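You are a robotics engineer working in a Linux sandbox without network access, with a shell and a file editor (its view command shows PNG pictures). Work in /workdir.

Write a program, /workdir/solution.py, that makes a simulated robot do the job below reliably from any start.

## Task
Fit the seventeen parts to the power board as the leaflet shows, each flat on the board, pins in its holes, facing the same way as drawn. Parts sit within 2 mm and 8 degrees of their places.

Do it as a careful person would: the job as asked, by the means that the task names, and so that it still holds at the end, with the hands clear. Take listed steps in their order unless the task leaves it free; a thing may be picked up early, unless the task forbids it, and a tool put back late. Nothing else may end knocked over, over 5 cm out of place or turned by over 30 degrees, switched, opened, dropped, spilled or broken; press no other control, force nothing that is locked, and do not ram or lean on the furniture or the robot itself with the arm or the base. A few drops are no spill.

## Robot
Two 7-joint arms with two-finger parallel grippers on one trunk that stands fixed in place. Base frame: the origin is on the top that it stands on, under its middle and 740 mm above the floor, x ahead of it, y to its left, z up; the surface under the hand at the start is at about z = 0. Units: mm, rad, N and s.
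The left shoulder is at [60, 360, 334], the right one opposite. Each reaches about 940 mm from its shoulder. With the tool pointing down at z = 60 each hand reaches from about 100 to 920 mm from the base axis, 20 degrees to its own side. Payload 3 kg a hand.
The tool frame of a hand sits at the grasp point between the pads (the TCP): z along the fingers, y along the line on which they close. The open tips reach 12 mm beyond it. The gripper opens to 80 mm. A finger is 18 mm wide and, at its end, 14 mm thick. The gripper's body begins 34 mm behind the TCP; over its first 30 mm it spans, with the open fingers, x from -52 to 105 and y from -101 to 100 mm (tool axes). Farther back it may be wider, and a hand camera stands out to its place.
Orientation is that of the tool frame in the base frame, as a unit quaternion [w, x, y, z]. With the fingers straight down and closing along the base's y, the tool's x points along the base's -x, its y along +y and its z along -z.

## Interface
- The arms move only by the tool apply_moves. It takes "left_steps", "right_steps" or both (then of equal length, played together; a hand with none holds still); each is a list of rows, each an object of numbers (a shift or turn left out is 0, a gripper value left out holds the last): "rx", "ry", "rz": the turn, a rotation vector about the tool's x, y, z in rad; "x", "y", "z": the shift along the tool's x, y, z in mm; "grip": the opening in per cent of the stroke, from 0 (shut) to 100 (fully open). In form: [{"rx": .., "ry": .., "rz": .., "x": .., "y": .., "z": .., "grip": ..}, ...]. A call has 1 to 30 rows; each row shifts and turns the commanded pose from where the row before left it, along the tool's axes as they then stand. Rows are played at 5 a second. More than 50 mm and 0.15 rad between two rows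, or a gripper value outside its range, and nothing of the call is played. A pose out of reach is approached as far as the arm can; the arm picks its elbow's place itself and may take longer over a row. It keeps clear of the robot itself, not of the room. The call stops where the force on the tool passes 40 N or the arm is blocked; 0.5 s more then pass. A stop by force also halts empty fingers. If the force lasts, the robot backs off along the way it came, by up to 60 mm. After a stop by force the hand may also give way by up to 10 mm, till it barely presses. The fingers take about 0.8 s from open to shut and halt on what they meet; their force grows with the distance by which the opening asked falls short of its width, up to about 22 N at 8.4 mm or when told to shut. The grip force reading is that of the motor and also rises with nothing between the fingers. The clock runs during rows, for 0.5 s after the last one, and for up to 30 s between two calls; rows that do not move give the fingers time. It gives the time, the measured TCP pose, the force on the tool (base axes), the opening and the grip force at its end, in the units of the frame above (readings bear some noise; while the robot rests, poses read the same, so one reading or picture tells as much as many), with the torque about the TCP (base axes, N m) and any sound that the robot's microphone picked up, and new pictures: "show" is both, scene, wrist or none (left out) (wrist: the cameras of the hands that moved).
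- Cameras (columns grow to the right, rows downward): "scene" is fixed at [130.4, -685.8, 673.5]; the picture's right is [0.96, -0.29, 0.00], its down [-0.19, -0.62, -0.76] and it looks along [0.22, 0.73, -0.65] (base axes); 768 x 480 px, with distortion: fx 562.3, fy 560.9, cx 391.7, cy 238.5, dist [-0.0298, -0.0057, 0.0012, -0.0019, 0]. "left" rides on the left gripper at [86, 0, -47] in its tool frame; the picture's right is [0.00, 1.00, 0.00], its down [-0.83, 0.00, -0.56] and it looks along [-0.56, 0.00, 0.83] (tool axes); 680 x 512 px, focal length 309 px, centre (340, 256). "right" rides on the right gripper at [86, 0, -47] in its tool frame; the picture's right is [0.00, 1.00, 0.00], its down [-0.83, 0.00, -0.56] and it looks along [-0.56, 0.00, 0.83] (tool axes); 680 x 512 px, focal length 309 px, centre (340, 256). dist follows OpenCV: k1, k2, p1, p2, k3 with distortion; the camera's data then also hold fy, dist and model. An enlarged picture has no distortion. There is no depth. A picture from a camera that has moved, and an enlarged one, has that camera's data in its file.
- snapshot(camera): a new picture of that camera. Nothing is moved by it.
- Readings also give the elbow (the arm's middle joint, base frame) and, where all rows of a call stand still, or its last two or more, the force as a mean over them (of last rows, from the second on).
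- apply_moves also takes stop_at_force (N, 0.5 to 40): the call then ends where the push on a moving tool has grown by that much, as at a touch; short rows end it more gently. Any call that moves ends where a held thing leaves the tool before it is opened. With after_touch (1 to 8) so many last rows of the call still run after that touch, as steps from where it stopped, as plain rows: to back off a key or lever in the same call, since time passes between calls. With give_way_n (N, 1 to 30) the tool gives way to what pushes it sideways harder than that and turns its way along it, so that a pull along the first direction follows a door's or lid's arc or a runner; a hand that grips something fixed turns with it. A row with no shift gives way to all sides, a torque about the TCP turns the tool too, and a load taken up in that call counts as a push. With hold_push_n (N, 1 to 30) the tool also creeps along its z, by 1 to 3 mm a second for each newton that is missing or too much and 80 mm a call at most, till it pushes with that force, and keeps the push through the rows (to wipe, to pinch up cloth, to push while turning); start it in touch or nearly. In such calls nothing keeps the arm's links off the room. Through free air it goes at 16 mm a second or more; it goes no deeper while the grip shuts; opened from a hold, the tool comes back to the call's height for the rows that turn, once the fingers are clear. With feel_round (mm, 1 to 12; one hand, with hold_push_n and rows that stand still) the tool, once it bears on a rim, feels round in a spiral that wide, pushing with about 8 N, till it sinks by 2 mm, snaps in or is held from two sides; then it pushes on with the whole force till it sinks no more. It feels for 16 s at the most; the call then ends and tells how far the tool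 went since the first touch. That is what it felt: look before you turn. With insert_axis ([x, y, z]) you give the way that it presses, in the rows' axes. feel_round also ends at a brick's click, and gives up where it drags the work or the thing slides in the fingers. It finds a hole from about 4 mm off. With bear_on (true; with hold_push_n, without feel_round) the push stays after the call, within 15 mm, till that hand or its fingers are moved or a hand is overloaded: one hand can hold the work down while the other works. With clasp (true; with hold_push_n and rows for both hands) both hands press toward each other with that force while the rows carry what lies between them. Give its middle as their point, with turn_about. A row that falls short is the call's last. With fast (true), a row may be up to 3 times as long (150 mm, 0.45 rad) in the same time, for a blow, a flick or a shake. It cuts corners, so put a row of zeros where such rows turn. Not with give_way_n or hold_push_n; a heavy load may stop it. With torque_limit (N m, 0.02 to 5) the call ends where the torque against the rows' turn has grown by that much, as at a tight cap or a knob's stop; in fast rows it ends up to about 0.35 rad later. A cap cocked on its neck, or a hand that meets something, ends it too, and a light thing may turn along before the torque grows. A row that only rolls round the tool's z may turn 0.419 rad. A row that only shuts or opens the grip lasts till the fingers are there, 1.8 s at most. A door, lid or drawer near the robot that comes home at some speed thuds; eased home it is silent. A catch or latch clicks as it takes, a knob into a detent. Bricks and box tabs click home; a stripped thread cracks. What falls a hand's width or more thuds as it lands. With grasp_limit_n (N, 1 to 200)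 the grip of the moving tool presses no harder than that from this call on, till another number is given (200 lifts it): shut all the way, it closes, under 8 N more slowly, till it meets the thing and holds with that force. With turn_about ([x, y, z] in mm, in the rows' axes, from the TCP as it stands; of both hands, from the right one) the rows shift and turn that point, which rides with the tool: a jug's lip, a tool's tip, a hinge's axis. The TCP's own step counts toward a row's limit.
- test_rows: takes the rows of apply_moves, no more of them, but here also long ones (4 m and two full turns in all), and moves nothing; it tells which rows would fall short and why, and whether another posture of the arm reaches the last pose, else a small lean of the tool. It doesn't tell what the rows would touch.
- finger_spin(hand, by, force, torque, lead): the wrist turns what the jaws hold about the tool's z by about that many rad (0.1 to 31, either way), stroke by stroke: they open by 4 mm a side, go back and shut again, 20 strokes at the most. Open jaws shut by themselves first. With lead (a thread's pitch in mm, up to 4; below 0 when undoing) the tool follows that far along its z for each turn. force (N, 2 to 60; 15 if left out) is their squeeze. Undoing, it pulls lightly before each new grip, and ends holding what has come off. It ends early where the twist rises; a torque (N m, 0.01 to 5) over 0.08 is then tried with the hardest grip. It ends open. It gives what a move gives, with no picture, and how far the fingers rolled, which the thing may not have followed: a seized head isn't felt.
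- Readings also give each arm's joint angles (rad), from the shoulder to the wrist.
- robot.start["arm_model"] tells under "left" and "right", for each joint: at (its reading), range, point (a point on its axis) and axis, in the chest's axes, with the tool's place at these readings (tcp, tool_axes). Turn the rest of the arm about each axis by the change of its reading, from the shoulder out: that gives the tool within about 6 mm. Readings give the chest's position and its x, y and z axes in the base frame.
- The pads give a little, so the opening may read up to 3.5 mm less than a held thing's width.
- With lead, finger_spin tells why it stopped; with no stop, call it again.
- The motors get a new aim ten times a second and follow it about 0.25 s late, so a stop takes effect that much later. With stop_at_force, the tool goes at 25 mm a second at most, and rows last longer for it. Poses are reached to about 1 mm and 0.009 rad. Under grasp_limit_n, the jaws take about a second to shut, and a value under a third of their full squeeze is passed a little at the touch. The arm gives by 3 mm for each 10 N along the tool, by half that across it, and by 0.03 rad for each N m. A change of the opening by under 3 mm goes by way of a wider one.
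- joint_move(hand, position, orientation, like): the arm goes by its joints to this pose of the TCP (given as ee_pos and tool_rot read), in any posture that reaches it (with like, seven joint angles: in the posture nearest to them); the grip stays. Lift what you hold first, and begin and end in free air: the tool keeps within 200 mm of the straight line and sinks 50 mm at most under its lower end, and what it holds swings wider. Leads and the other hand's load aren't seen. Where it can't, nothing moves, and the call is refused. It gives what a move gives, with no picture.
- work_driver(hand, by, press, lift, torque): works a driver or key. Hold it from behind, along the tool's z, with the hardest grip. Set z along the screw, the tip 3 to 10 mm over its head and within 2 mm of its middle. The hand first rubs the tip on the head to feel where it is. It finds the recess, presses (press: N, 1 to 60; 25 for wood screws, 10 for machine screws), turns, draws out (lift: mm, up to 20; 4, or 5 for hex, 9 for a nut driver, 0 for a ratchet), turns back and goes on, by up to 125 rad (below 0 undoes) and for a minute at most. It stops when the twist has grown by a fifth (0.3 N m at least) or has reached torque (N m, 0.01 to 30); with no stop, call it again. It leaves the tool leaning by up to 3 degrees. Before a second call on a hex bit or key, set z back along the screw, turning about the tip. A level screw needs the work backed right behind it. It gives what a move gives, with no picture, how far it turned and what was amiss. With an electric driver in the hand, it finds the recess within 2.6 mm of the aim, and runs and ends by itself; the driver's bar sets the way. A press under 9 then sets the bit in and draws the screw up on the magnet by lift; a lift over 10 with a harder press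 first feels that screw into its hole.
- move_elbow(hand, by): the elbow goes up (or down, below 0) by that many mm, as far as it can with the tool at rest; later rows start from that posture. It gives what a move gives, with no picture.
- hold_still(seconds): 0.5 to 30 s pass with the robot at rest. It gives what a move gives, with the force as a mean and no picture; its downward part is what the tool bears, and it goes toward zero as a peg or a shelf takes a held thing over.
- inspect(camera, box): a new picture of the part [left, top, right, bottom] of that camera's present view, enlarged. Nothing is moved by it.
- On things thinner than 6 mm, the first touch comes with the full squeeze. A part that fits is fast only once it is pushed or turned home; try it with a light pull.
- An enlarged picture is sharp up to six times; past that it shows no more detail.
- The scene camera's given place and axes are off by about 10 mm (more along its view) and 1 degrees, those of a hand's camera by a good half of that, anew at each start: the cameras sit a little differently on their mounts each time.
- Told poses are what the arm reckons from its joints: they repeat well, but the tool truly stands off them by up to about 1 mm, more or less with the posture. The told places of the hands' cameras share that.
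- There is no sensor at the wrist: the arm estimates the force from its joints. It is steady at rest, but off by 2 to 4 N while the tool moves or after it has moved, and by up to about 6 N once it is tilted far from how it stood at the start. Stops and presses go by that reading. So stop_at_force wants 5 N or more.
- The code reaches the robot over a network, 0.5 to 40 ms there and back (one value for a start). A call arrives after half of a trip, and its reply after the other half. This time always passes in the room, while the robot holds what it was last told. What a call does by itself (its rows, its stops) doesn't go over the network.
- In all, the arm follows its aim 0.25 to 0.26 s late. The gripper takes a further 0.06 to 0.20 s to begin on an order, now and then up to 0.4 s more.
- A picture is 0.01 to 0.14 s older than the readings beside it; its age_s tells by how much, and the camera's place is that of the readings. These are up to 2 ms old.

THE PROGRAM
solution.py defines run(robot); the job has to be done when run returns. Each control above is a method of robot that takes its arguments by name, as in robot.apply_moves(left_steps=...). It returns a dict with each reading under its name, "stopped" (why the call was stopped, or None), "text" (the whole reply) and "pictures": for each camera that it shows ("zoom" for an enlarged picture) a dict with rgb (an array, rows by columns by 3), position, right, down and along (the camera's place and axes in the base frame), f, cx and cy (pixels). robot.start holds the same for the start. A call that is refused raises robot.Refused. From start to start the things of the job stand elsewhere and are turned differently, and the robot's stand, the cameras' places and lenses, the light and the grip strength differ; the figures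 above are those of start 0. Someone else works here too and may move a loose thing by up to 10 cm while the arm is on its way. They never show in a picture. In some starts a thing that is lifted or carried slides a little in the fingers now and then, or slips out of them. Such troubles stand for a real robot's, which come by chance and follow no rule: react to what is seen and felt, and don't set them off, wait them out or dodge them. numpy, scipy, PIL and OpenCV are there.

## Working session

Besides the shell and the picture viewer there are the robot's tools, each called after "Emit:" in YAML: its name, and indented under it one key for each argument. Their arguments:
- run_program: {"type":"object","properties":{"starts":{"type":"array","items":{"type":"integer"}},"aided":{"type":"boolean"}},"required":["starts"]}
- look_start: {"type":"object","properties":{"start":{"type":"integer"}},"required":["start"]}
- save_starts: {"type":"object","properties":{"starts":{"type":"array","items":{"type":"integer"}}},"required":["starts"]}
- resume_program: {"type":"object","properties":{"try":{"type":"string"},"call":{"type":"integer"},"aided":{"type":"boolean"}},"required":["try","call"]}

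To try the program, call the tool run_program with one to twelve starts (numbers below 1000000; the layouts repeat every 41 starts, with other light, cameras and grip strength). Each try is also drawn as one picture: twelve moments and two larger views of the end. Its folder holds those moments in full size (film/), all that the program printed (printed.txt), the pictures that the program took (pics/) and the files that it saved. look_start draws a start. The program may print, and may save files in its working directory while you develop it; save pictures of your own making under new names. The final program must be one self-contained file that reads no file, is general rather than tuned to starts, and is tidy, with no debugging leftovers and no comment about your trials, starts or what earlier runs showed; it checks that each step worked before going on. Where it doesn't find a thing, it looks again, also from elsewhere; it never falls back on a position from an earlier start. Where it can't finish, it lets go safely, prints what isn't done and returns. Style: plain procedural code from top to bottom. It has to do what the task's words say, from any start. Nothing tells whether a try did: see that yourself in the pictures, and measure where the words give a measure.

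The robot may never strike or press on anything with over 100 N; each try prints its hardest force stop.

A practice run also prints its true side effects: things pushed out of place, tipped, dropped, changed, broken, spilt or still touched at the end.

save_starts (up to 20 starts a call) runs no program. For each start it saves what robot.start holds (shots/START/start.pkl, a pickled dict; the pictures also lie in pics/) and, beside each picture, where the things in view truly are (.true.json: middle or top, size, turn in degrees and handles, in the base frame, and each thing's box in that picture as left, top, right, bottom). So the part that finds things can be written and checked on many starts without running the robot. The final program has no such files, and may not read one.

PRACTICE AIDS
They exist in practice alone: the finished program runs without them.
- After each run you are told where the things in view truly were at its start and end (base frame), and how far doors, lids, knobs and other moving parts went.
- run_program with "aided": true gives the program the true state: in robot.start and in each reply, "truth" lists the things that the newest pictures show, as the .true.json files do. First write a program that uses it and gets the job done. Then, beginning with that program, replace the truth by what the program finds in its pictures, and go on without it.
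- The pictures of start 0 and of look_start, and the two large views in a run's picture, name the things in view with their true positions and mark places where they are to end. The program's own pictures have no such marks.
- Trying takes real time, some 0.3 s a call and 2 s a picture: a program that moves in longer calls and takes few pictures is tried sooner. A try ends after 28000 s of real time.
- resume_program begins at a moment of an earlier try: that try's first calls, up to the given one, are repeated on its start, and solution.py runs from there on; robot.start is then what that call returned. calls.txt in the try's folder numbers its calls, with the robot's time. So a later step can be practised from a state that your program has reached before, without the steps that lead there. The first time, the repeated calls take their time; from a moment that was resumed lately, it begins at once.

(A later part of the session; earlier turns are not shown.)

```bash
cd /workdir; cat src/55_find.py src/80_run.py
```

```text
# ---------------------------------------------------------------- finding the parts

# The paints that give parts away, the plainest first: how much of it must show, and the kinds that it may mean.
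MARKS = {"yellow": (0.3, ["film capacitor", "transformer"]), "blue": (0.25, ["can capacitor"]),
         "copper": (0.2, ["choke"]), "green": (0.3, ["terminal block"]), "red": (0.25, ["red socket"]),
         "ivory": (0.25, ["white socket"]), "metal": (0.17, ["heat sink"]), "black": (0.35, ["relay", "buzzer"])}
WORK_AREA = (290, 535)


def middle_of(part):
    return apply(part.pose, MIDDLES[part.kind])


def in_work_area(point):
    behind, aside, _ = apply(inverse(cell.fixtures[3].pose), point)
    return np.all(np.abs(point - cell.fixtures[0].pose[:3, 3])[:2] < WORK_AREA) and (behind < 2 or abs(aside) > 218)


def hints(picture):
    """The places where the picture shows something that may be a part: its paint, how plainly, and where."""
    view = prepare(picture, all_but(None), on_level(picture, (340, 256), 0), 1000, 0.7)
    scale = view.focal / np.median(view.distance)
    plain = np.isin(view.paints, [PAINT_NAMES.index(name) for name in ("table", "foam")])
    free = ~np.isin(view.paints, [PAINT_NAMES.index(name) for name in ("any", "paper", "drawing")])
    found = []
    for paint, (least, _) in MARKS.items():
        shown, size = view.evidence[PAINT_NAMES.index(paint)], 5 * scale
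        if paint == "metal":
            shown, size = np.where(plain, length(view.fields[2]), 3 * shown), 10 * scale
        heat = cv2.GaussianBlur(np.maximum(shown, 0) * free, (0, 0), size, borderType=cv2.BORDER_CONSTANT)
        heat -= cv2.blur(heat, (int(12 * size),) * 2)
        tops = (heat > 0.6 * least) & (heat == cv2.dilate(heat, np.ones((int(10 * scale) * 2 + 1,) * 2)))
        for row, column in np.argwhere(tops):
            point = camera_of(view)[:3, 3] + unit(rays(view, (column, row))) * (view.distance[row, column] - 12)
            if in_work_area(point):
                found.append((paint, heat[row, column] / least, point))
    return found


def views_of(point, pictures, things, reach=45.0, grain=0.5):
    """Up to three views of the point, all from the hand whose pictures show it best."""
    def room(picture):
        spot = pixels(picture, point)
        return np.minimum(spot, (680, 512) - spot).min()

    hand = max(HANDS, key=lambda hand: sum(np.clip(room(other), 0, 50) for other in pictures if other.hand == hand))
    ranked = sorted((other for other in pictures if other.hand == hand and room(other) > 10), key=room, reverse=True)
    return [prepare(picture, things, point, reach, grain) for picture in ranked[:3]]


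def gap_to(point, things):
    return min((point_gaps(apply(inverse(thing.pose), point), BOUNDS[thing.kind]).min() for thing in things), default=99)


def missing(kind):
    return sum(place[0] == kind for place in PLACES) - sum(part.kind == kind for part in cell.parts)


def times_refuted(part):
    return sum(kind == part.kind and length(point - middle_of(part)) < 12 for kind, point in cell.refuted)


def spot_parts(pictures, least):
    """Adds the missing parts that the pictures show, with at least that quality, to the known ones."""
    def belief(part):
        return part.quality - 0.15 * times_refuted(part)

    found = [hint for picture in pictures for hint in hints(picture)]
    tried, doubtful = [], []
    for paint, plainness, point in sorted(found, key=lambda hint: (hint[1] < 1, list(MARKS).index(hint[0]), -hint[1])):
        kinds = MARKS[paint][1]
        known = any(paint == other and length(point - place) < 12 for other, place in tried)
        likely = [part.kind for part in doubtful if belief(part) > 0.25 and plainness < 1]
        if known or not any(missing(kind) > likely.count(kind) for kind in kinds) or gap_to(point, cell.parts) < 5:
            continue
        tried.append((paint, point))
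        views = views_of(point, pictures, all_but(None))
        if views:
            part = max((fit_part(kind, views, point) for kind in kinds), key=lambda part: part.score)
            if in_work_area(middle_of(part)) and times_refuted(part) < 2 + 2 * (part.quality > 0.4):
                (cell.parts if belief(part) > 0.4 and missing(part.kind) else doubtful).append(part)
    for part in sorted(doubtful, key=belief, reverse=True):
        if part.quality > least and missing(part.kind) and gap_to(middle_of(part), cell.parts) > 4:
            cell.parts.append(part)


def survey():
    """Finds the pads and all the loose parts anew, over the whole work area; each time from other places."""
    centre = np.r_[cell.fixtures[0].pose[:2, 3], 10] + cell.random.uniform(-1, 1, 3) * (35, 60, 0) * bool(cell.parts)
    pictures = []
    for row, y in enumerate((420, 210, 0, -210, -420)):
        for x in (-95, 95)[::(-1) ** row]:
            pictures += look_over(centre + (x, y, 0))
        if row % 2:
            pad = cell.fixtures[1 + row // 2]
            find_pad(hands_for(pad.pose[:3, 3])[0], pad)
    cell.parts = [part for part in cell.parts if part.place]
    spot_parts(pictures, 0.06)


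def look_again(point, sure=True):
    """Finds the loose parts near the point anew, and looks everywhere if one that was surely there is then missing."""
    count = len(cell.parts)
    find_pads_near(hands_for(point)[0], point)
    pictures = look_over(point)
    cell.parts = [part for part in cell.parts if part.place or length(middle_of(part) - point) > 60]
    spot_parts(pictures, 0.22)
    if len(cell.parts) < count - (not sure):
        survey()


def seat_of(hand, place):
    """The pose in which a part sits rightly at its place, as that arm reckons."""
    return cell.boards[hand].pose @ frame((*place[1:], 0))


def open_places():
    return [place for place in PLACES if not any(part.place == place for part in cell.parts)]


def examine(hand, part):
    """Finds a part's pose from close by, and its place if it sits at one; tells whether it is where it was thought."""
    find_pads_near(hand, middle_of(part))
    point, views, seen, part.place = middle_of(part), [], part, None
    for height in np.radians((58, 52, 42, 42)):
        picture = look(hand, point, 85, 150, fresh_view(point, views, height, 58 * DEGREE), part)
        views += [prepare(picture, all_but(part), point, 42, lenient=ground_at(point)[1] > 20)] if picture else []
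        if picture and len(views) > 1:
            seen = fit_part(part.kind, views, point, 8, seen.pose)
            if seen.quality < 0.1 or seen.lead > 13 and seen.quality > 0.3:
                break
    if seen.quality < (0.15 if times_refuted(part) or part.laid else 0.3):
        cell.refuted += [(part.kind, point)] * (1 + (seen.quality < 0.1))
        look_again(point, part.quality > 0.3)
        return False
    part.pose, part.quality = seen.pose, seen.quality
    for place in open_places():
        distance, angle = mismatch(part.kind, part.pose, seat_of(hand, place))
        if place[0] == part.kind and distance < 2.4 and angle < 7 * DEGREE:
            part.place = place
    return True


# ---------------------------------------------------------------- the job

def fill(place):
    """Works on the parts of the place's kind until one of them sits there; tells whether that happened."""
    surveys, cell.tried = 0, []
    for _ in range(12):
        if place not in open_places():
            break
        loose = [part for part in cell.parts if not part.place]
        own = sorted((part for part in loose if part.kind == place[0]),
                     key=lambda part: moves_left(part.pose[2, 2]) + 0.3 * tries_at(part) - part.pose[2, 3] / 50)
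        if not own:
            surveys += 1
            if surveys > 2:
                break
            survey()
        elif not any(move_part(part, place) for part in own):
            near = sorted(loose, key=lambda part: length(middle_of(part) - middle_of(own[0])))[1:4]
            any(move_part(part, None) for part in near if length(middle_of(part) - middle_of(own[0])) < 60)
    return place not in open_places()


def clear_arm_feet():
    """Takes the parts beside the arms' feet to the foam, since a filled board may bar the way to them."""
    for part in list(cell.parts):
        if any(part is known for known in cell.parts) and length(np.abs(middle_of(part)[:2]) - (60, 360)) < 145:
            move_part(part, None)


def check_board(side):
    """Looks at that half of the board from three sides, and closely at any part that doesn't seem to sit right."""
    point, pictures = apply(cell.fixtures[0].pose, (58 * side, 0, 12)), []
    hand = hands_for(point)[0]
    for _ in range(3):
        picture = look(hand, point, 170, 230, fresh_view(point, pictures, 58 * DEGREE, 45 * DEGREE))
        pictures += [picture] * (picture is not None)
    for part in [part for part in cell.parts if part.place and part.place[1] * side > 0]:
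        views = [prepare(picture, all_but(part), middle_of(part), 40, lenient=True) for picture in pictures]
        if not views or not is_seated(part.kind, seat_of(hand, part.place), views):
            part.checked = False
            examine(hand, part)


def complete(places, sides):
    """Fills those of the places that are open, until a look at these sides of the board shows them all filled."""
    for _ in range(3):
        for place in places:
            fill(place)
        for side in sides:
            check_board(side)
        if not set(places) & set(open_places()):
            break


def run(robot):
    vars(cell).update(robot=robot, reading=robot.start, wall=610, fixtures=[], parts=[], refuted=[], tried=[], tints={}, boards={},
                      barred={hand: [] for hand in HANDS}, load=dict.fromkeys(HANDS), mounts=dict.fromkeys(HANDS, CAMERA_MOUNT),
                      models={kind: build_model(kind) for kind in SOLIDS}, random=np.random.default_rng(0))
    cell.aim = {hand: tool(hand) for hand in HANDS}
    if set_up():
        survey()
        clear_arm_feet()
        for step in STEPS[:-1]:
            complete(PLACES[:PLACES.index(step[-1]) + 1], [np.sign(step[0][1])])
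        complete(PLACES, [-1, 1])
    for hand in HANDS:
        park(hand)
    left = [f"{kind} at ({x}, {y})" for kind, x, y in open_places()]
    print("Not fitted: " + ", ".join(left) if left else "All seventeen parts are fitted.")
```

```bash
cd /workdir; cat src/70_handle.py
```

```text
# ---------------------------------------------------------------- handling the parts

def touch_down(hand, goal, step=5.0):
    """Moves the tool slowly to the goal, stopping at a touch; tells how far short of it the tool ends."""
    slide(hand, goal, step, stop_at_force=7)
    return apart(tool(hand), goal)[0]


def hover(hand, goal, part, before):
    """Takes the tool through free air to a pose near the part's work."""
    joints, effort = postures(hand, goal[None], obstacles(part), before)
    return bool(np.isfinite(effort[0])) and go(hand, joints[0])


def widest_opening(pose, span, boxes):
    """How far the fingers may open round a part there while they keep about as far off other things as off it."""
    def gaps(margin):
        return box_gaps(np.array([pose, raised(pose, 12)]), finger_boxes(span + 2 * margin), boxes).min(0)

    roomy = [margin for margin in (3, 4, 5.5, 7) if np.all(gaps(margin) > np.minimum(gaps(2.2) - 0.3, 0.6 * margin))]
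    return span + 2 * max(roomy, default=2.2)


def glance(hand, part, pose):
    """A fine view of a part near the fingers, taken from where the hand is."""
    point = apply(pose, MIDDLES[part.kind])
    return prepare(take_picture(hand, point, 85), all_but(part), point, 40, 0.3, True)


def holes_seen(hand, pad):
    """How many holes of the pad show as they would if it lay flat, about where it is known to be."""
    return fit_holes(take_picture(hand), pad, (5, 5, 0.1, 1e-4, 1e-4, 0.05))[1] if pad else 0


def lift_out(hand, pad, holes):
    """Lifts the gripped part and tells whether it came free; where the pad comes up too, sets it down and pries."""
    start, part = cell.aim[hand], cell.load[hand]
    for prying in (True,) if is_stuck(part) else (False, True):
        if prying:
            slide(hand, pried(part, start, width_of(hand))[0], 0.35)
        slide(hand, frame((0, 0, 12)) @ cell.aim[hand], 6)
        slide(hand, frame((0, 0, 40)) @ start, 14)
        if holes < 5 or width_of(hand) < 4 or holes_seen(hand, pad) > holes / 3:
            return True
        touch_down(hand, start)
    return False


def held_view(hand):
    """A fine view of the held part, in the tool's axes."""
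    view = glance(hand, cell.load[hand], tool(hand) @ cell.load[hand].in_hand)
    view.tool = np.eye(4)
    return view


def find_skew(hand, turn):
    """Finds how much is left of the turn by which the held part lay askew between the fingers."""
    part, views = cell.load[hand], [held_view(hand)]
    shifts = grid(range(-4, 5, 2), [0], range(-4, 5, 2), np.linspace(0, 1, 6))
    seeds = nudged(part.kind, part.in_hand, np.c_[shifts[:, :3], shifts[:, 3:] * turn])
    part.in_hand = search(part.kind, seeds, views, np.array([1, 0.3, 1, 0.02, 0.02, 0.02]), False)[0]


def pick_up(hand, part, plan):
    """Grips the part as planned and lifts it; tells whether the hand holds it."""
    way, pick, pad = plan.way, plan.way.held @ plan.grasp, pad_under(part)
    opening = widest_opening(pick, way.span, obstacles(part))
    set_grip(hand, opening)
    if not hover(hand, raised(pick, HOVER), part, way.joints):
        return False
    view = glance(hand, part, part.pose)
    seen = polish(part.kind, part.pose, [view], (0.3, 0.3, 0.1, 0.003, 0.003, 0.01), (4, 3, 2, 1.5, 1))
    shift = apply(seen, MIDDLES[part.kind]) - middle_of(part)
    shown = spots_of(view, apply(inverse(camera_of(view)) @ seen, cell.models[part.kind].body).T[None])[1].mean()
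    if quality_of(part.kind, seen, [view]) < (0.2 - 0.05 * tries_at(part)) * shown or length(shift) > 3.5:
        return False
    pick, holes = frame(shift) @ pick, holes_seen(hand, pad)
    slide(hand, raised(pick, 22), 8)
    if touch_down(hand, pick) < 3 or touch_down(hand, pick) < min(3 + 2 * tries_at(part), 7):
        if cell.reading["stopped"]:
            slide(hand, raised(tool(hand), 1.2))
        part.in_hand, planned = inverse(tool(hand)) @ pick @ inverse(plan.grasp), inverse(plan.grasp)
        set_grip(hand, 0)
        # The planned width takes in pins that the finger passes by.
        excess, skew = width_of(hand) + 0.8 - way.width, turn_of(part.pose @ inverse(way.held)) @ pick[:3, :3]
        part.in_hand[1, 3] = planned[1, 3] + planned[1, 2] * min(excess, 0) / 2
        if -3 - PIN_LENGTH * abs(planned[1, 2]) < excess < max(way.span - way.width + 1, 3):
            cell.load[hand], part.views = part, []
            if lift_out(hand, pad, holes):
                if excess > 0.6 and length(skew) > 0.1:
                    find_skew(hand, skew)
                return still_holds(hand)
            cell.load[hand] = None
        set_grip(hand, max(opening, width_of(hand) + 5))
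    slide(hand, raised(pick, 45), 12)
    look_again(middle_of(part))
    return False


def still_holds(hand):
    """Tells whether the part is still between the fingers; if it is not, looks for it."""
    part = cell.load[hand]
    if part is None or width_of(hand) > 4 and not cell.reading["stopped"]:
        return part is not None
    set_grip(hand, 0)
    if width_of(hand) > 4:
        return True
    cell.load[hand], part.pose = None, frame((*tool(hand)[:2, 3], 0))
    look_again(middle_of(part))
    return False


def held_pose(kind, before, view, down):
    """A part's pose in the fingers as the view shows it, and whether it has slid or turned there."""
    shifts = grid(np.arange(-8, 8.1, 0.5), [0], np.arange(-8, 8.1, 0.5), [0], [0], [0])
    kept = polish(kind, before, [view], (0.25, 0.3, 0.25, 0.002, 0.008, 0.002), (4, 3, 2, 1.5, 1))
    shifted = nudged(kind, before, shifts)
    merits = np.divide(*agreement(kind, shifted, [view], 2))
    downward = unit(shifts[:, :3]) @ unit(down + (0, 0, 1)) > 0.8
    sagged = shifted[np.where(downward, merits - 0.008 * length(shifts), -1).argmax()]
    slid = shifted[(merits - 0.025 * length(shifts)).argmax()]
    turns = grid(range(-8, 9, 2), [0], range(-8, 17, 2), [0], np.radians(range(-30, 31, 6)), [0])
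    turned = search(kind, nudged(kind, before, turns), [view], np.array([1.5, 0.5, 1.5, 0, 0.1, 0]), False)[0]
    poses = np.array([kept] + [polish(kind, pose, [view], (shift, 0.3, shift, turn / 4, turn, turn / 4))
                               for pose, shift, turn in ((sagged, 0.4, 0.008), (slid, 0.4, 0.008), (turned, 2.0, 0.1))])
    # In the hand's shadow the paints may be far off, so the edges alone have to speak for a change as well.
    outlined = SimpleNamespace(**vars(view) | {"evidence": 0 * view.evidence})
    qualities, edges = (np.divide(*agreement(kind, poses, [own], 3)) for own in (view, outlined))
    doubts = (0, 0.03, 0.03, 0.15) + np.minimum(0.03 * mismatch(kind, poses, kept)[0], (0, 0.07, 0.15, 0.15))
    index = np.argmax((qualities - qualities[0] - doubts) * (qualities > 0.22) * (edges > edges[0] + (0, 0, 0.03, 0.03)))
    return poses[index], index > 0


def measure_hold(hand):
    """Finds from a picture how the part sits in the fingers; tells whether it has slid or turned there."""
    part = cell.load[hand]
    kind, view = part.kind, held_view(hand)
    part.in_hand, moved = held_pose(kind, part.in_hand, view, -tool(hand)[2, :3])
    part.views = [view] + part.views * (not moved)
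    if kind == "buzzer":
        part.in_hand = best_of(kind, part.in_hand @ spin(2, np.radians(np.arange(-90, 90, 3))), part.views)
    elif kind == "can capacitor":
        part.in_hand = rolled_can(part.in_hand, part.views[:3], 25)[0]
    return moved


def let_go(hand):
    """Opens the fingers as far as there is room, and lifts them off the part."""
    part, pose = cell.load[hand], tool(hand)
    set_grip(hand, widest_opening(pose, width_of(hand) + 1, obstacles(part)))
    cell.load[hand], part.pose, part.laid = None, pose @ part.in_hand, part.laid + 1
    slide(hand, raised(pose, HOVER), 9)


def set_down(hand, plan):
    """Lays the held part on the foam as planned; tells whether it did."""
    part = cell.load[hand]
    cell.tried.append(plan.release)
    if not hover(hand, raised(plan.release, HOVER), part, plan.joints):
        return False
    slide(hand, raised(plan.release, 22), 8)
    touch_down(hand, plan.release)
    let_go(hand)
    part.pose = lowered(part.kind, levelled(part.kind, part.pose)[None])[0]
    return True


def feel_for_holes(hand):
    """Rubs the held part's pins round on what they stand on; tells whether they were felt to sink by their length."""
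    before = tool(hand)
    cell.reading = cell.robot.apply_moves(**{hand + "_steps": [{"z": 0.0}] * 4}, hold_push_n=8, feel_round=3,
                                          insert_axis=(-before[2, :3]).tolist())
    cell.aim[hand] = tool(hand)
    return "sank" in str(cell.reading["stopped"]) and abs((before - tool(hand))[2, 3] - PIN_LENGTH) < 1.5


def pins_are_in(hand, seat, depth, play):
    """Whether the tips of the held part's pins are at least that deep, and within the play of the seat's holes."""
    part = cell.load[hand]
    tips = cell.models[part.kind].tips
    found = apply(inverse(seat) @ tool(hand) @ part.in_hand, tips)
    return width_of(hand) > 4 and found[:, 2].max() < -depth and length((found - tips).mean(0)[:2]) < play


def insert(hand, plan):
    """Lines the held part up over its holes and lowers its pins into them; gives the seat if they went in."""
    def goal_for(seat):
        return seat @ leaned(part.kind, inverse(part.in_hand), plan.lean)

    part, plate, seat = cell.load[hand], plan.target.plate, plan.target.seat
    play = 3.5 if plate.kind == "board" else 18
    cell.tried.append(plan.release)
    if not hover(hand, raised(plan.release, HOVER), part, plan.joints):
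        return None
    seat = fit_holes(take_picture(hand), plate, (1, 1, 1, 1e-4, 1e-4, 1e-4))[0] @ inverse(plate.pose) @ seat
    for twist in np.radians((0, 0, 10, -10, 20, -20) if part.kind == "buzzer" else (0, 0)):
        if not still_holds(hand):
            break
        measure_hold(hand)
        goal = goal_for(seat @ spin(2, twist))
        if box_gaps(goal[None], hand_boxes(width_of(hand) + 3), obstacles(part)).min() < -0.5:
            break
        depth = -apply(inverse(seat) @ goal @ part.in_hand, cell.models[part.kind].tips)[:, 2].max() / 2
        if touch_down(hand, frame((0, 0, 7)) @ goal) < 4:
            lag = np.clip((goal - tool(hand))[:2, 3], -1, 1)
            touch_down(hand, frame((*lag, -1.2)) @ goal, 1)
            felt = width_of(hand) > 4 and not pins_are_in(hand, seat, depth, play) and feel_for_holes(hand)
            if felt or pins_are_in(hand, seat, depth, play):
                # The tool also gets this low where the part has given way in the fingers.
                if not measure_hold(hand) and felt and plate.kind == "board":
                    part.in_hand = inverse(tool(hand)) @ goal_for(seat) @ part.in_hand
                if pins_are_in(hand, seat, depth / 2, play):
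                    dragged = (tool(hand) @ part.in_hand - seat)[:2, 3] * (plate.kind == "pad")
                    return frame((*dragged, 0)) @ seat
        slide(hand, frame((0, 0, 24)) @ tool(hand), 6)
    return None


def press_home(hand, plan, seat):
    """Presses a part whose pins are in its holes flat on the board; one that leans is first let sink upright."""
    part = cell.load[hand]
    if plan.lean:
        set_grip(hand, width_of(hand) + 4.5)
        slide(hand, frame((*(seat @ inverse(part.in_hand) - tool(hand))[:2, 3], 0)) @ tool(hand))
        part.in_hand = inverse(tool(hand)) @ seat
        set_grip(hand, 0)
    slide(hand, frame((0, 0, -3.5)) @ tool(hand), 1, stop_at_force=16)
    slide(hand, tool(hand))


def is_seated(kind, seat, views):
    """Whether the views show a part of that kind flat in its seat and facing the right way."""
    pose = polish(kind, seat, views, (0.5, 0.5, 0.1 * len(views), 0.02, 0.02, 0.02))
    distance, angle = mismatch(kind, pose, seat)
    quality, turned = (quality_of(kind, pose @ spin(2, turn), views) for turn in (0, np.pi))
    return distance < 2 and angle < 6 * DEGREE and quality > max(turned - 0.04, 0.15 if kind == "heat sink" else 0.3)


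def stand_in_holes(hand, plan, place):
    """Stands the held part in the planned holes of the board or the foam; tells whether it was let go there."""
    part, seat, on_board = cell.load[hand], insert(hand, plan), plan.target.plate.kind == "board"
    if seat is None:
        find_pads_near(hand, plan.target.seat[:3, 3])
        return False
    if on_board:
        press_home(hand, plan, seat)
    let_go(hand)
    part.checked = is_seated(part.kind, seat, [glance(hand, part, seat)]) and apart(seat, plan.target.seat)[0] < 5
    part.pose = seat if part.checked else plan.target.seat
    if on_board and part.checked:
        part.place = place
    elif on_board:
        examine(hand, part)
    return True


def deliver(hand, place):
    """Takes the held part to its place or to the foam; where neither works, lowers it onto what is below it."""
    for attempt in range(6):
        measure_hold(hand)
        plan = plan_end(hand, place if attempt < 2 else None)
        if plan is None:
            break
        if (stand_in_holes(hand, plan, place) if plan.target else set_down(hand, plan)) or not still_holds(hand):
            return
    touch_down(hand, frame((0, 0, -tool(hand)[2, 3])) @ tool(hand))
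    let_go(hand)


def move_part(part, place):
    """Takes a part one move nearer to sitting at its place, or to the foam; tells whether there was a way to."""
    plans = {}
    for hand in hands_for(middle_of(part)):
        plans[hand] = plan_move(hand, part, place)
        if plans[hand] and plans[hand].cost < MOVE_COST * (moves_left(part.pose[2, 2]) - 0.3):
            break
    hand = min(plans, key=lambda hand: plans[hand].cost if plans[hand] else np.inf)
    if not part.checked:
        if not examine(hand, part) or part.place:
            return True
        plans[hand] = plan_move(hand, part, place)
    plan, part.checked = plans[hand], False
    if plan and pick_up(hand, part, plan):
        deliver(hand, place)
    elif plan:
        cell.tried.append(plan.way.held @ plan.grasp)
    return plan is not None
```

```bash
cd /workdir; cat src/60_plan.py
```

```text
# ---------------------------------------------------------------- planning a move of a part

def faces(axis, xs, ys, zs):
    """A pair of faces for the fingers, across that axis of a box: their pose (y closes) and their half sizes."""
    pose, half, _ = box(xs, ys, zs)
    turn = [spin(2, np.pi / 2), np.eye(4), spin(0, np.pi / 2)][axis]
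    return pose @ turn, np.abs(half @ turn[:3, :3])


def outer_faces(kind, axis):
    width, depth, height = SIZES[kind]
    depth = 5 if kind in ROUND_KINDS and axis == 0 else depth
    return faces(axis, (-width / 2, width / 2), (-depth / 2, depth / 2), (-PIN_LENGTH * (axis == 2), height))


GRIPS = {kind: [outer_faces(kind, axis) for axis in ((0,) if kind in ROUND_KINDS else (0, 1))] for kind in PINS}
GRIPS["choke"] = [faces(0, (-11.5, 11.5), (-6, 6), (10, 19)), faces(1, (-9, 9), (-6.5, 6.5), (8, 24))]
GRIPS["transformer"] = [faces(0, (-17.3, 17.3), (-6, 6), (7, 31)), faces(1, (-10, 10), (-12.7, 12.7), (10, 27))]
GRIPS["heat sink"][1:] = [faces(1, (8 * side, 17.5 * side), (-6.9, 6.9), (0, 37.8)) for side in (1, -1)]
FACE_POINTS = grid(np.linspace(-0.85, 0.85, 7), [0], np.linspace(-0.85, 0.85, 7))
PAD_CORNERS = grid((-PAD_HALF_WIDTH, PAD_HALF_WIDTH), [0], [PAD_TIP])
STEADY_KINDS = ("buzzer", "choke", "transformer")
MOVE_COST = 7.0
HOVER = 36.0
SET_DOWN_TILTS = (-34 * DEGREE, 48 * DEGREE)


def moves_left(up):
    """How many moves a part may still need if its own z axis points up by that much: standing, lying or on its head."""
    return 1 if up > 0.75 else 2 if up > -0.75 else 3


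def board_targets(hand, place):
    """The seats at a place on the board: two for a part that looks the same after a half turn."""
    board = SimpleNamespace(kind="board", pose=cell.boards[hand].pose, holes=holes_for(open_places()))
    return [SimpleNamespace(plate=board, seat=seat_of(hand, place) @ turn, cost=0.0)
            for turn in spin(2, [0.0] if place[0] in POLAR_KINDS else [0, np.pi])]


def way_out(pose):
    """The most upward direction in which the fingers slide off what is between them."""
    return unit(np.eye(3)[2] - pose[2, 1] * pose[:3, 1])


def raised(pose, height):
    return frame(way_out(pose) * height) @ pose


def crowding(poses, opening, width, boxes):
    """A cost for how near the hand comes to the boxes in each pose; infinite where it would touch."""
    riders = hand_boxes(opening, width)
    fingers, body = box_gaps(poses, riders[:6], boxes, 4.0), box_gaps(poses, riders[6:], boxes, 9.0)
    costs = 0.06 * ((4 - fingers) ** 2).sum(1) + 0.025 * ((9 - body) ** 2).sum(1)
    return np.where((fingers.min(1) > 0.3) & (body.min(1) > 1.5), costs, np.inf)


def tries_at(part):
    return sum(length(pose[:3, 3] - middle_of(part)) < 30 for pose in cell.tried)


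def setback_costs(poses):
    """A cost for tool poses like those that have already been tried for the present place."""
    costs = np.zeros(len(poses))
    for distance, angle in (apart(poses, tried) for tried in cell.tried):
        costs += 3 * np.exp(-(angle / 0.4) ** 2 - (distance / 30) ** 2)
    return costs


def onward_costs(kind, stands, place, boxes):
    """What it costs to take a part that stands in each of these poses from above, in a grasp that suits its place."""
    taking, placing = [], []
    for turn, hand in itertools.product(range(4), HANDS):
        grasp = frame((0, 0, SIZES[kind][2] + 3), (0, 0, turn * np.pi / 2)) @ FINGERS_DOWN
        width = SIZES[kind][1 - turn % 2]
        goals = np.array([*stands, *([target.seat for target in board_targets(hand, place)] if place else [])]) @ grasp
        costs = crowding(goals, width + 5, width, boxes) + 0.5 * postures(hand, goals, boxes, PARKED)[1]
        taking.append(costs[:len(stands)])
        placing.append([costs[len(stands):].min(initial=10)])
    return np.min(np.add(taking, placing), 0) - np.min(placing)


def foam_targets(part, place, boxes):
    """The free seats in which the part's pins fit holes of the foam, each with the cost of going on from there."""
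    pins, targets = cell.models[part.kind].tips * (1, 1, 0), []
    for pad in cell.fixtures[1:3]:
        for one, two in itertools.permutations(pad.holes, 2):
            if abs(length(two - one) - length(pins[1] - pins[0])) < 1.1:
                yaw = np.arctan2(*(two - one)[1::-1]) - np.arctan2(*(pins[1] - pins[0])[1::-1])
                pose = frame((one + two) / 2, (0, 0, yaw)) @ frame(-(pins[0] + pins[1]) / 2)
                misfit = length(apply(pose, pins)[:, None] - pad.holes).min(1).max()
                free = box_gaps((pad.pose @ pose @ frame((0, 0, 6)))[None], BOUNDS[part.kind], boxes).min() > 4
                if misfit < 0.55 and free:
                    targets.append(SimpleNamespace(plate=pad, seat=pad.pose @ pose, cost=MOVE_COST + 10 * misfit ** 2))
    onward = onward_costs(part.kind, [target.seat for target in targets], place, boxes) if targets else []
    for target, cost in zip(targets, onward):
        target.cost += max(cost - 0.8, 0) + MOVE_COST * part.laid * (moves_left(part.pose[2, 2]) == 1)
    return [target for target in targets if target.cost < np.inf]


def pad_under(part):
    """The pad on which a part was found and has not been moved since."""
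    tips = apply(part.pose, cell.models[part.kind].tips)
    return next((pad for pad in cell.fixtures[1:3] if not part.laid and is_over(pad, tips, 2).any()), None)


def is_stuck(part):
    """Whether the part was found with its pins sunk in the foam, which may hold them fast."""
    tips, pad = apply(part.pose, cell.models[part.kind].tips), pad_under(part)
    return pad and part.pose[2, 2] > 0.75 and np.any((tips[:, 2] < FOAM_TOP - 1.5) & (tips[:, 2] > 6) & is_over(pad, tips, 2))


def pried(part, pose, width):
    """The tool canted over the tip of a finger that holds the pad down, as far as there is room, and the lift that gives."""
    pad, best = pad_under(part), (pose, 0.0)
    lever, boxes = width / 2 + 14, obstacles(part, pad)
    angles = np.linspace(0.1, min(np.arcsin(12.5 / lever), 31 * DEGREE), 10)
    for side in (1, -1):
        edge = pose @ frame((0, side * lever, PAD_TIP))
        pressed = frame((0, 0, np.clip(FOAM_TOP - 1.5 - edge[2, 3], -6, 0))) @ edge
        goals = pressed @ spin(0, side * angles) @ inverse(edge) @ pose
        count = (box_gaps(goals, hand_boxes(width)[6:], boxes).min(1) > 0).sum()
        if count and is_over(pad, edge[:3, 3], -2):
            lift = lever * np.sin(angles[count - 1]) - 3 * (not is_over(pad, edge[:3, 3], -14))
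            best = max(best, (goals[count - 1], lift), key=lambda choice: choice[1])
    return best


def ways_to_hold(part, cants):
    """The ways to turn the tool to a pair of the part's faces; some are skewed, since the fingers square a narrow part."""
    kind, level = part.kind, levelled(part.kind, part.pose)
    grips = [(*grip, 0.0) for grip in GRIPS[kind]] + [(*outer_faces(kind, 2), 3.0)]
    squared = [part.pose] + [level] * bool(apart(level, part.pose)[1] > 0.1)
    if kind in ROUND_KINDS:
        rolls = spin(2, np.arctan2(-part.pose[2, 0], part.pose[2, 1]) + np.radians(np.arange(0, 180, 20)))
        grips[:1] = [(roll @ grips[0][0], *grips[0][1:]) for roll in rolls]
    if kind not in ROUND_KINDS or abs(level[2, 2]) < 0.5:
        # In a gap beside the board or a pad, the fingers only have room along its edge.
        edge = level[:2, np.abs(level[2, :3]).argmin()]
        skews = [(np.arctan2(*plate.pose[1::-1, 0]) - np.arctan2(*edge[::-1]) + np.pi / 4) % (np.pi / 2) - np.pi / 4
                 for plate in cell.fixtures[:3] if gap_to(middle_of(part), [plate]) < 25]
        skews += [-0.5, -0.25, 0.25, 0.5] + [np.mean(skews or 0)] * (len(skews) > 1)
        squared += list(nudged(kind, level, np.outer(skews, np.eye(6)[5])))
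    turns = (spin(2, [0, np.pi])[:, None] @ spin(1, np.radians(np.arange(0, 360, 3.75)))).reshape(-1, 4, 4)
    body = apply(part.pose, np.vstack([cell.models[kind].body, cell.models[kind].tips]))
    ways = []
    for (face, half, cost), held, cant in itertools.product(grips, squared, cants):
        held = nudged(kind, held, np.r_[0, 0, 0, cant * unit(np.cross((held @ face)[:3, 1], (0, 0, 1)))])
        skew, picks = apart(held, part.pose)[1], held @ face @ turns
        across = (body - picks[0, :3, 3]) @ picks[0, :3, 1]
        slope = abs(picks[0, 2, 1])
        fine = skew < 0.01 and slope < 0.3 and abs(level[2, 2]) < 0.5
        usable = (picks[:, 2, 2] < -0.42) & (slope < 0.6) & (np.arange(len(turns)) % (1 if fine else 3) == 0)
        ways += [SimpleNamespace(held=held, grasp=face @ turn, width=2 * half[1], span=2 * np.abs(across).max(),
                                 patch=(FACE_POINTS * half) @ turn[:3, :3], area=4 * half[0] * half[2], holds=None,
                                 cost=cost + (25 if half[1] > 10 else 7) * skew + 2 * slope + 1.5 * (1 + pick[2, 2]))
                 for turn, pick in zip(turns[usable], picks[usable])]
    return ways


def holds_of(part, way, boxes):
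    """The grasps, slid over the faces, that hold well and stay clear: their poses, costs and offsets from the middle."""
    if way.holds is None:
        pick = way.held @ way.grasp
        shifts, out = grid(np.arange(-12, 12.1, 2), [0], np.arange(-28, 7, 2)), way_out(pick)
        tips = apply(pick, PAD_CORNERS)[:, 2].min() - abs(pick[2, 1]) * (way.span / 2 + 17) + shifts @ pick[2, :3]
        rises = np.maximum(ground_at(middle_of(part))[0] + 1.5 - tips, 0) / out[2]
        shifts = (shifts + np.outer(rises, out @ pick[:3, :3]))[rises < 2]
        patch, grasps = way.patch - shifts[:, None], way.grasp @ frame(shifts)
        along = np.minimum(PAD_TIP - patch[..., 2], patch[..., 2] - PAD_BACK)
        touch = np.clip(np.minimum(PAD_HALF_WIDTH - np.abs(patch[..., 0]), along) / 2.5, 0, 1) + 1e-6
        area = touch.mean(1) * way.area
        levers = apply(way.grasp, touch @ way.patch / touch.sum(1)[:, None]) - MIDDLES[part.kind]
        costs = np.where(area > min(14, 0.2 * way.area), 30 / area + 0.03 * length(levers), np.inf)
        # A pin that a finger bears on may pierce its pad and stick there.
        pins = apply(inverse(grasps), cell.models[part.kind].tips)
        beside = np.maximum(np.abs(pins[..., 0]) - PAD_HALF_WIDTH, pins[..., 2] - PAD_TIP).min(1)
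        costs += np.clip(1.6 - beside, 0, 1) * 7 * (abs(way.grasp[2, 1]) > 0.5)
        if is_stuck(part):
            low = frame((0, 0, FOAM_TOP + PAD_TIP + 2 - pick[2, 3])) @ pick
            costs += 0.7 * np.abs(tips[rises < 2] - FOAM_TOP) + 1.2 * max(11 - pried(part, low, way.width)[1], 0)
            costs += 0.4 * min(np.ptp(cell.models[part.kind].tips @ way.grasp[:3, 1]), 8)
        for height in (40, 0, 18):
            usable = np.isfinite(costs)
            own = crowding(frame(out * height) @ way.held @ grasps[usable], way.span + 4.5, way.width, boxes)
            costs[usable] += np.where(np.isfinite(own) & (height > 0), 0, own)
        way.holds = [values[np.isfinite(costs)] for values in (grasps, costs, levers)]
    return way.holds


def leaned(kind, grasps, leans):
    """The tool poses, in a seat's axes, that put the pins in while the part still leans about the closing line."""
    tips = frame((0, 0, -PIN_LENGTH))
    turns = tips @ frame(turn=grasps[..., :3, 1] * np.asarray(leans)[..., None]) @ inverse(tips)
    turns[..., 2, 3] -= apply(turns, cell.models[kind].body)[..., 2].min(-1)
    return turns @ grasps


def leans_for(kind, grasp):
    """The leans with which a part that is held so may go into holes, so that the tool tilts less, and their costs."""
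    tilt = np.arctan2(grasp[2, 0], -grasp[2, 2])
    leans = -np.sign(tilt) * np.radians(np.arange(0, 16, 3) if abs(tilt) > 24 * DEGREE else [0])
    gapes = np.abs(np.sin(leans)) * (grasp[1::-1, 1] ** 2 @ SIZES[kind][:2]) / 2
    costs = 2.5 * np.abs(tilt + leans) + 3 * abs(grasp[2, 1]) + 0.8 * gapes + 0.6 * gapes ** 2
    usable = (gapes < 1.55) & (np.abs(tilt + leans - 8 * DEGREE) < 55 * DEGREE) & (abs(grasp[2, 1]) < 0.3)
    return leans[usable], costs[usable]


def end_in_holes(hand, part, way, boxes, targets):
    """The best plan that ends with the part's pins in the holes of one of the targets."""
    (grasps, costs, levers), (leans, lean_costs) = holds_of(part, way, boxes), leans_for(part.kind, way.grasp)
    if not len(grasps) or not targets:
        return None
    local = leaned(part.kind, way.grasp, leans) @ inverse(way.grasp) @ grasps[:, None]
    goals = np.array([target.seat for target in targets])[:, None, None] @ local
    joints, efforts = postures(hand, goals[:, costs.argmin(), len(leans) // 2], boxes, way.joints)
    efforts = 0.5 * efforts + setback_costs(goals[:, costs.argmin(), 0]) + [target.cost for target in targets]
    efforts += apart(goals[:, 0, 0], way.held)[0] / 400
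    costs = (2 * costs + 0.12 * length(levers[:, :2]))[:, None] + lean_costs
    costs = efforts[:, None, None] + costs + 0.2 * np.maximum(4 - apply(local, PAD_CORNERS)[..., 2].min(-1), 0)
    best = SimpleNamespace(way=way, cost=np.inf)
    for batch in np.split(np.argsort(costs, None)[:np.isfinite(costs).sum()], [20, 100, 300, 700, 1500])[:-1]:
        at = np.unravel_index(batch, costs.shape)
        if len(batch) and costs[at][0] + 0.8 < best.cost:
            totals = costs[at] + crowding(goals[at], way.width + 4, way.width, boxes)
            target, grasp, lean = np.array(at)[:, totals.argmin()]
            if totals.min() < best.cost:
                best = SimpleNamespace(way=way, cost=totals.min(), grasp=grasps[grasp], target=targets[target],
                                       lean=leans[lean], release=goals[target, grasp, lean], joints=joints[target])
    return best if best.cost < np.inf else None


def rests_for(part, grasp):
    """The ways to lay a part that is held so on the foam: which side is up, how the tool tilts, and the cost."""
    kind, rests = part.kind, []
    tilt = np.arctan2(*-grasp[np.abs(grasp[:3, 1]).argmin() if abs(grasp[2, 1]) > 0.5 else 2, [0, 2]])
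    for tilt in (np.arange(4) * np.pi / 2 - tilt + np.pi) % (2 * np.pi) - np.pi:
        ahead, across, down = (grasp @ spin(1, -tilt))[:3, :3].T
        base, breadth, height = np.abs([ahead, across, down]) ** 2 @ SIZES[kind]
        standing = down[2] < -0.5
        lean = abs(tilt - np.clip(tilt, *SET_DOWN_TILTS)) / (0.25 if standing else np.arctan2(base, height))
        cost = MOVE_COST * moves_left(-down[2]) + 6 * lean ** 2 + (3 if standing else 0.3 * height / min(base, breadth))
        cost += MOVE_COST * part.laid * (moves_left(-down[2]) >= moves_left(part.pose[2, 2]))
        if lean < 0.7 and (kind in STEADY_KINDS or not standing):
            rests.append(SimpleNamespace(up=-down, tilt=np.clip(tilt, *SET_DOWN_TILTS), cost=cost))
    return rests


def release_poses(kind, grasps, tilt):
    """The tool poses that lay a part down at the origin, and how far it then still has to sink."""
    poses = np.tile(FINGERS_DOWN @ spin(1, tilt), (len(grasps), 1, 1))
    parts = poses @ inverse(grasps)
    bottoms = apply(parts, np.vstack([cell.models[kind].body, cell.models[kind].tips]))[..., 2].min(1)
    lowest = np.minimum(bottoms, apply(poses[0], PAD_CORNERS)[:, 2].min() - 1.0)
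    poses[:, :3, 3] = -np.c_[apply(parts, MIDDLES[kind])[:, :2], lowest]
    return poses, bottoms - lowest


def end_on_foam(hand, part, way, boxes, rest):
    """The best plan that ends with the part resting so on the foam; its spot is chosen later."""
    grasps, costs, _ = holds_of(part, way, boxes)
    if not len(grasps):
        return None
    releases, sinks = release_poses(part.kind, grasps, rest.tilt)
    costs = costs + np.where(sinks < (15 if cell.load[hand] else 4), 0.25 * sinks + 0.08 * sinks ** 2, np.inf)
    plan = SimpleNamespace(way=way, cost=rest.cost + costs.min(), grasp=grasps[costs.argmin()], target=None, rest=rest,
                           release=releases[costs.argmin()])
    return plan if plan.cost < np.inf else None


def find_spot(hand, part, plan, boxes):
    """Puts the plan's release on the foam where the part can well be picked up again; tells whether there is room."""
    lying, width = plan.release @ inverse(plan.grasp), plan.way.width
    onward = lying[:3, 2 if abs(lying[2, 2]) < 0.5 else 1]
    again = frame((0, 0, 17), (0, 0, np.arctan2(onward[1], onward[0]))) @ FINGERS_DOWN
    again, flatter = again @ spin(1, np.radians((45, 57)) * (lying[2, 2] < 0.5))
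    choices = grid(range(-60, 61, 20), range(-60, 61, 20), [0], [0], [0], np.radians(range(0, 360, 30)))
    spots = np.concatenate([pad.pose @ frame(choices[:, :3], choices[:, 3:]) for pad in cell.fixtures[1:3]])
    room = point_gaps(spots[:, :3, 3] + (0, 0, 8), [own for own in boxes if own[0][2, 3] > 15]).min(1)
    room -= length(SIZES[part.kind]) / 2
    shift, turn = apart(spots @ plan.release, plan.way.held @ plan.grasp)
    costs = shift / 300 + 0.3 * turn + np.maximum(45 - room, 0) / 12 + setback_costs(spots @ plan.release)
    costs += np.maximum(400 - length(spots[:, :2, 3] - (60, 360 * SIDE[hand])), 0) / 100
    for batch in np.split(np.argsort(costs + 100 * (room < 12))[:(room >= 12).sum()], [150, 400]):
        totals = costs[batch] + sum(crowding(spots[batch] @ pose, plan.way.span + 12, width, boxes)
                                    for pose in (plan.release, again))
        totals += 0.5 * np.minimum(crowding(spots[batch] @ flatter, width + 6, width, boxes), 4)
        chosen = np.argsort(totals)[:min(np.isfinite(totals).sum(), 40)]
        if len(chosen):
            joints, efforts = postures(hand, spots[batch[chosen]] @ plan.release, boxes, plan.way.joints)
            efforts += np.min([postures(taker, spots[batch[chosen]] @ again, boxes, PARKED)[1] for taker in HANDS], 0)
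            best = np.argmin(totals[chosen] + efforts)
            if np.isfinite(efforts[best]):
                plan.release, plan.joints = spots[batch[chosen[best]]] @ plan.release, joints[best]
                return True
    return False


def in_reach(hand, plan, boxes):
    """Whether the arm can come down from above to the plan's end, and to its grasp if that is still to be taken."""
    stops = [(plan.release, plan.joints)] + [(plan.way.held @ plan.grasp, plan.way.joints)] * (not cell.load[hand])
    return all(postures(hand, np.array([pose, raised(pose, HOVER)]), boxes, joints)[1].max() < 32 for pose, joints in stops)


def best_plan(hand, part, place, ways, boxes):
    """The best of the ways with its end: at the place if there is one and that works, else on the foam."""
    ends, plans = [], []
    on_foam = functools.cache(lambda: foam_targets(part, place, boxes))
    for way in ways:
        least = way.cost + leans_for(part.kind, way.grasp)[1].min(initial=np.inf)
        # A buzzer's turn shows only by its pins, and the camera sees those only from low down.
        if least < np.inf and (part.kind != "buzzer" or way.grasp[2, 0] < -0.33):
            ends += [(least, way, "board")] * bool(place) + [(least + MOVE_COST, way, "holes")]
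        ends += [(way.cost + rest.cost, way, rest) for rest in rests_for(part, way.grasp)]
    for least, way, end in sorted(ends, key=lambda end: end[0]) + [(np.inf, None, None)]:
        while plans and plans[0].cost < least + 2.0:
            best = plans.pop(0)
            if (best.target or find_spot(hand, part, best, boxes)) and in_reach(hand, best, boxes):
                return best
        if end in ("board", "holes"):
            plan = end_in_holes(hand, part, way, boxes, board_targets(hand, place) if end == "board" else on_foam())
        else:
            plan = end and end_on_foam(hand, part, way, boxes, end)
        if plan:
            plan.cost += way.cost
            plans = sorted(plans + [plan], key=lambda plan: plan.cost)
    return None


def plan_move(hand, part, place):
    """The best next move of a loose part with that hand; the hand is canted sideways only if nothing else works."""
    boxes = obstacles(part)
    for cants in ([0.0], [-0.14, 0.14], [-0.28, 0.28]):
        ways = ways_to_hold(part, cants)
        picks = np.array([frame((0, 0, 8)) @ way.held @ way.grasp for way in ways])
        joints, efforts = postures(hand, picks, boxes)
        for way, own, cost in zip(ways, joints, 0.5 * efforts + setback_costs(picks)):
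            way.joints, way.cost = own, way.cost + cost
        plan = best_plan(hand, part, place, [way for way in ways if way.cost < np.inf], boxes)
        if plan:
            return plan
    return None


def plan_end(hand, place):
    """The best end for the move of the part that the hand holds, as it really sits in the fingers."""
    part = cell.load[hand]
    grasp, width = inverse(part.in_hand), width_of(hand) + 0.5
    way = SimpleNamespace(held=part.pose, grasp=grasp, width=width, span=width, cost=0.0, joints=joints_of(hand),
                          holds=(grasp[None], np.zeros(1), np.zeros((1, 3))))
    return best_plan(hand, part, place, [way], [(pose, half, margin - 0.6) for pose, half, margin in obstacles(part)])
```

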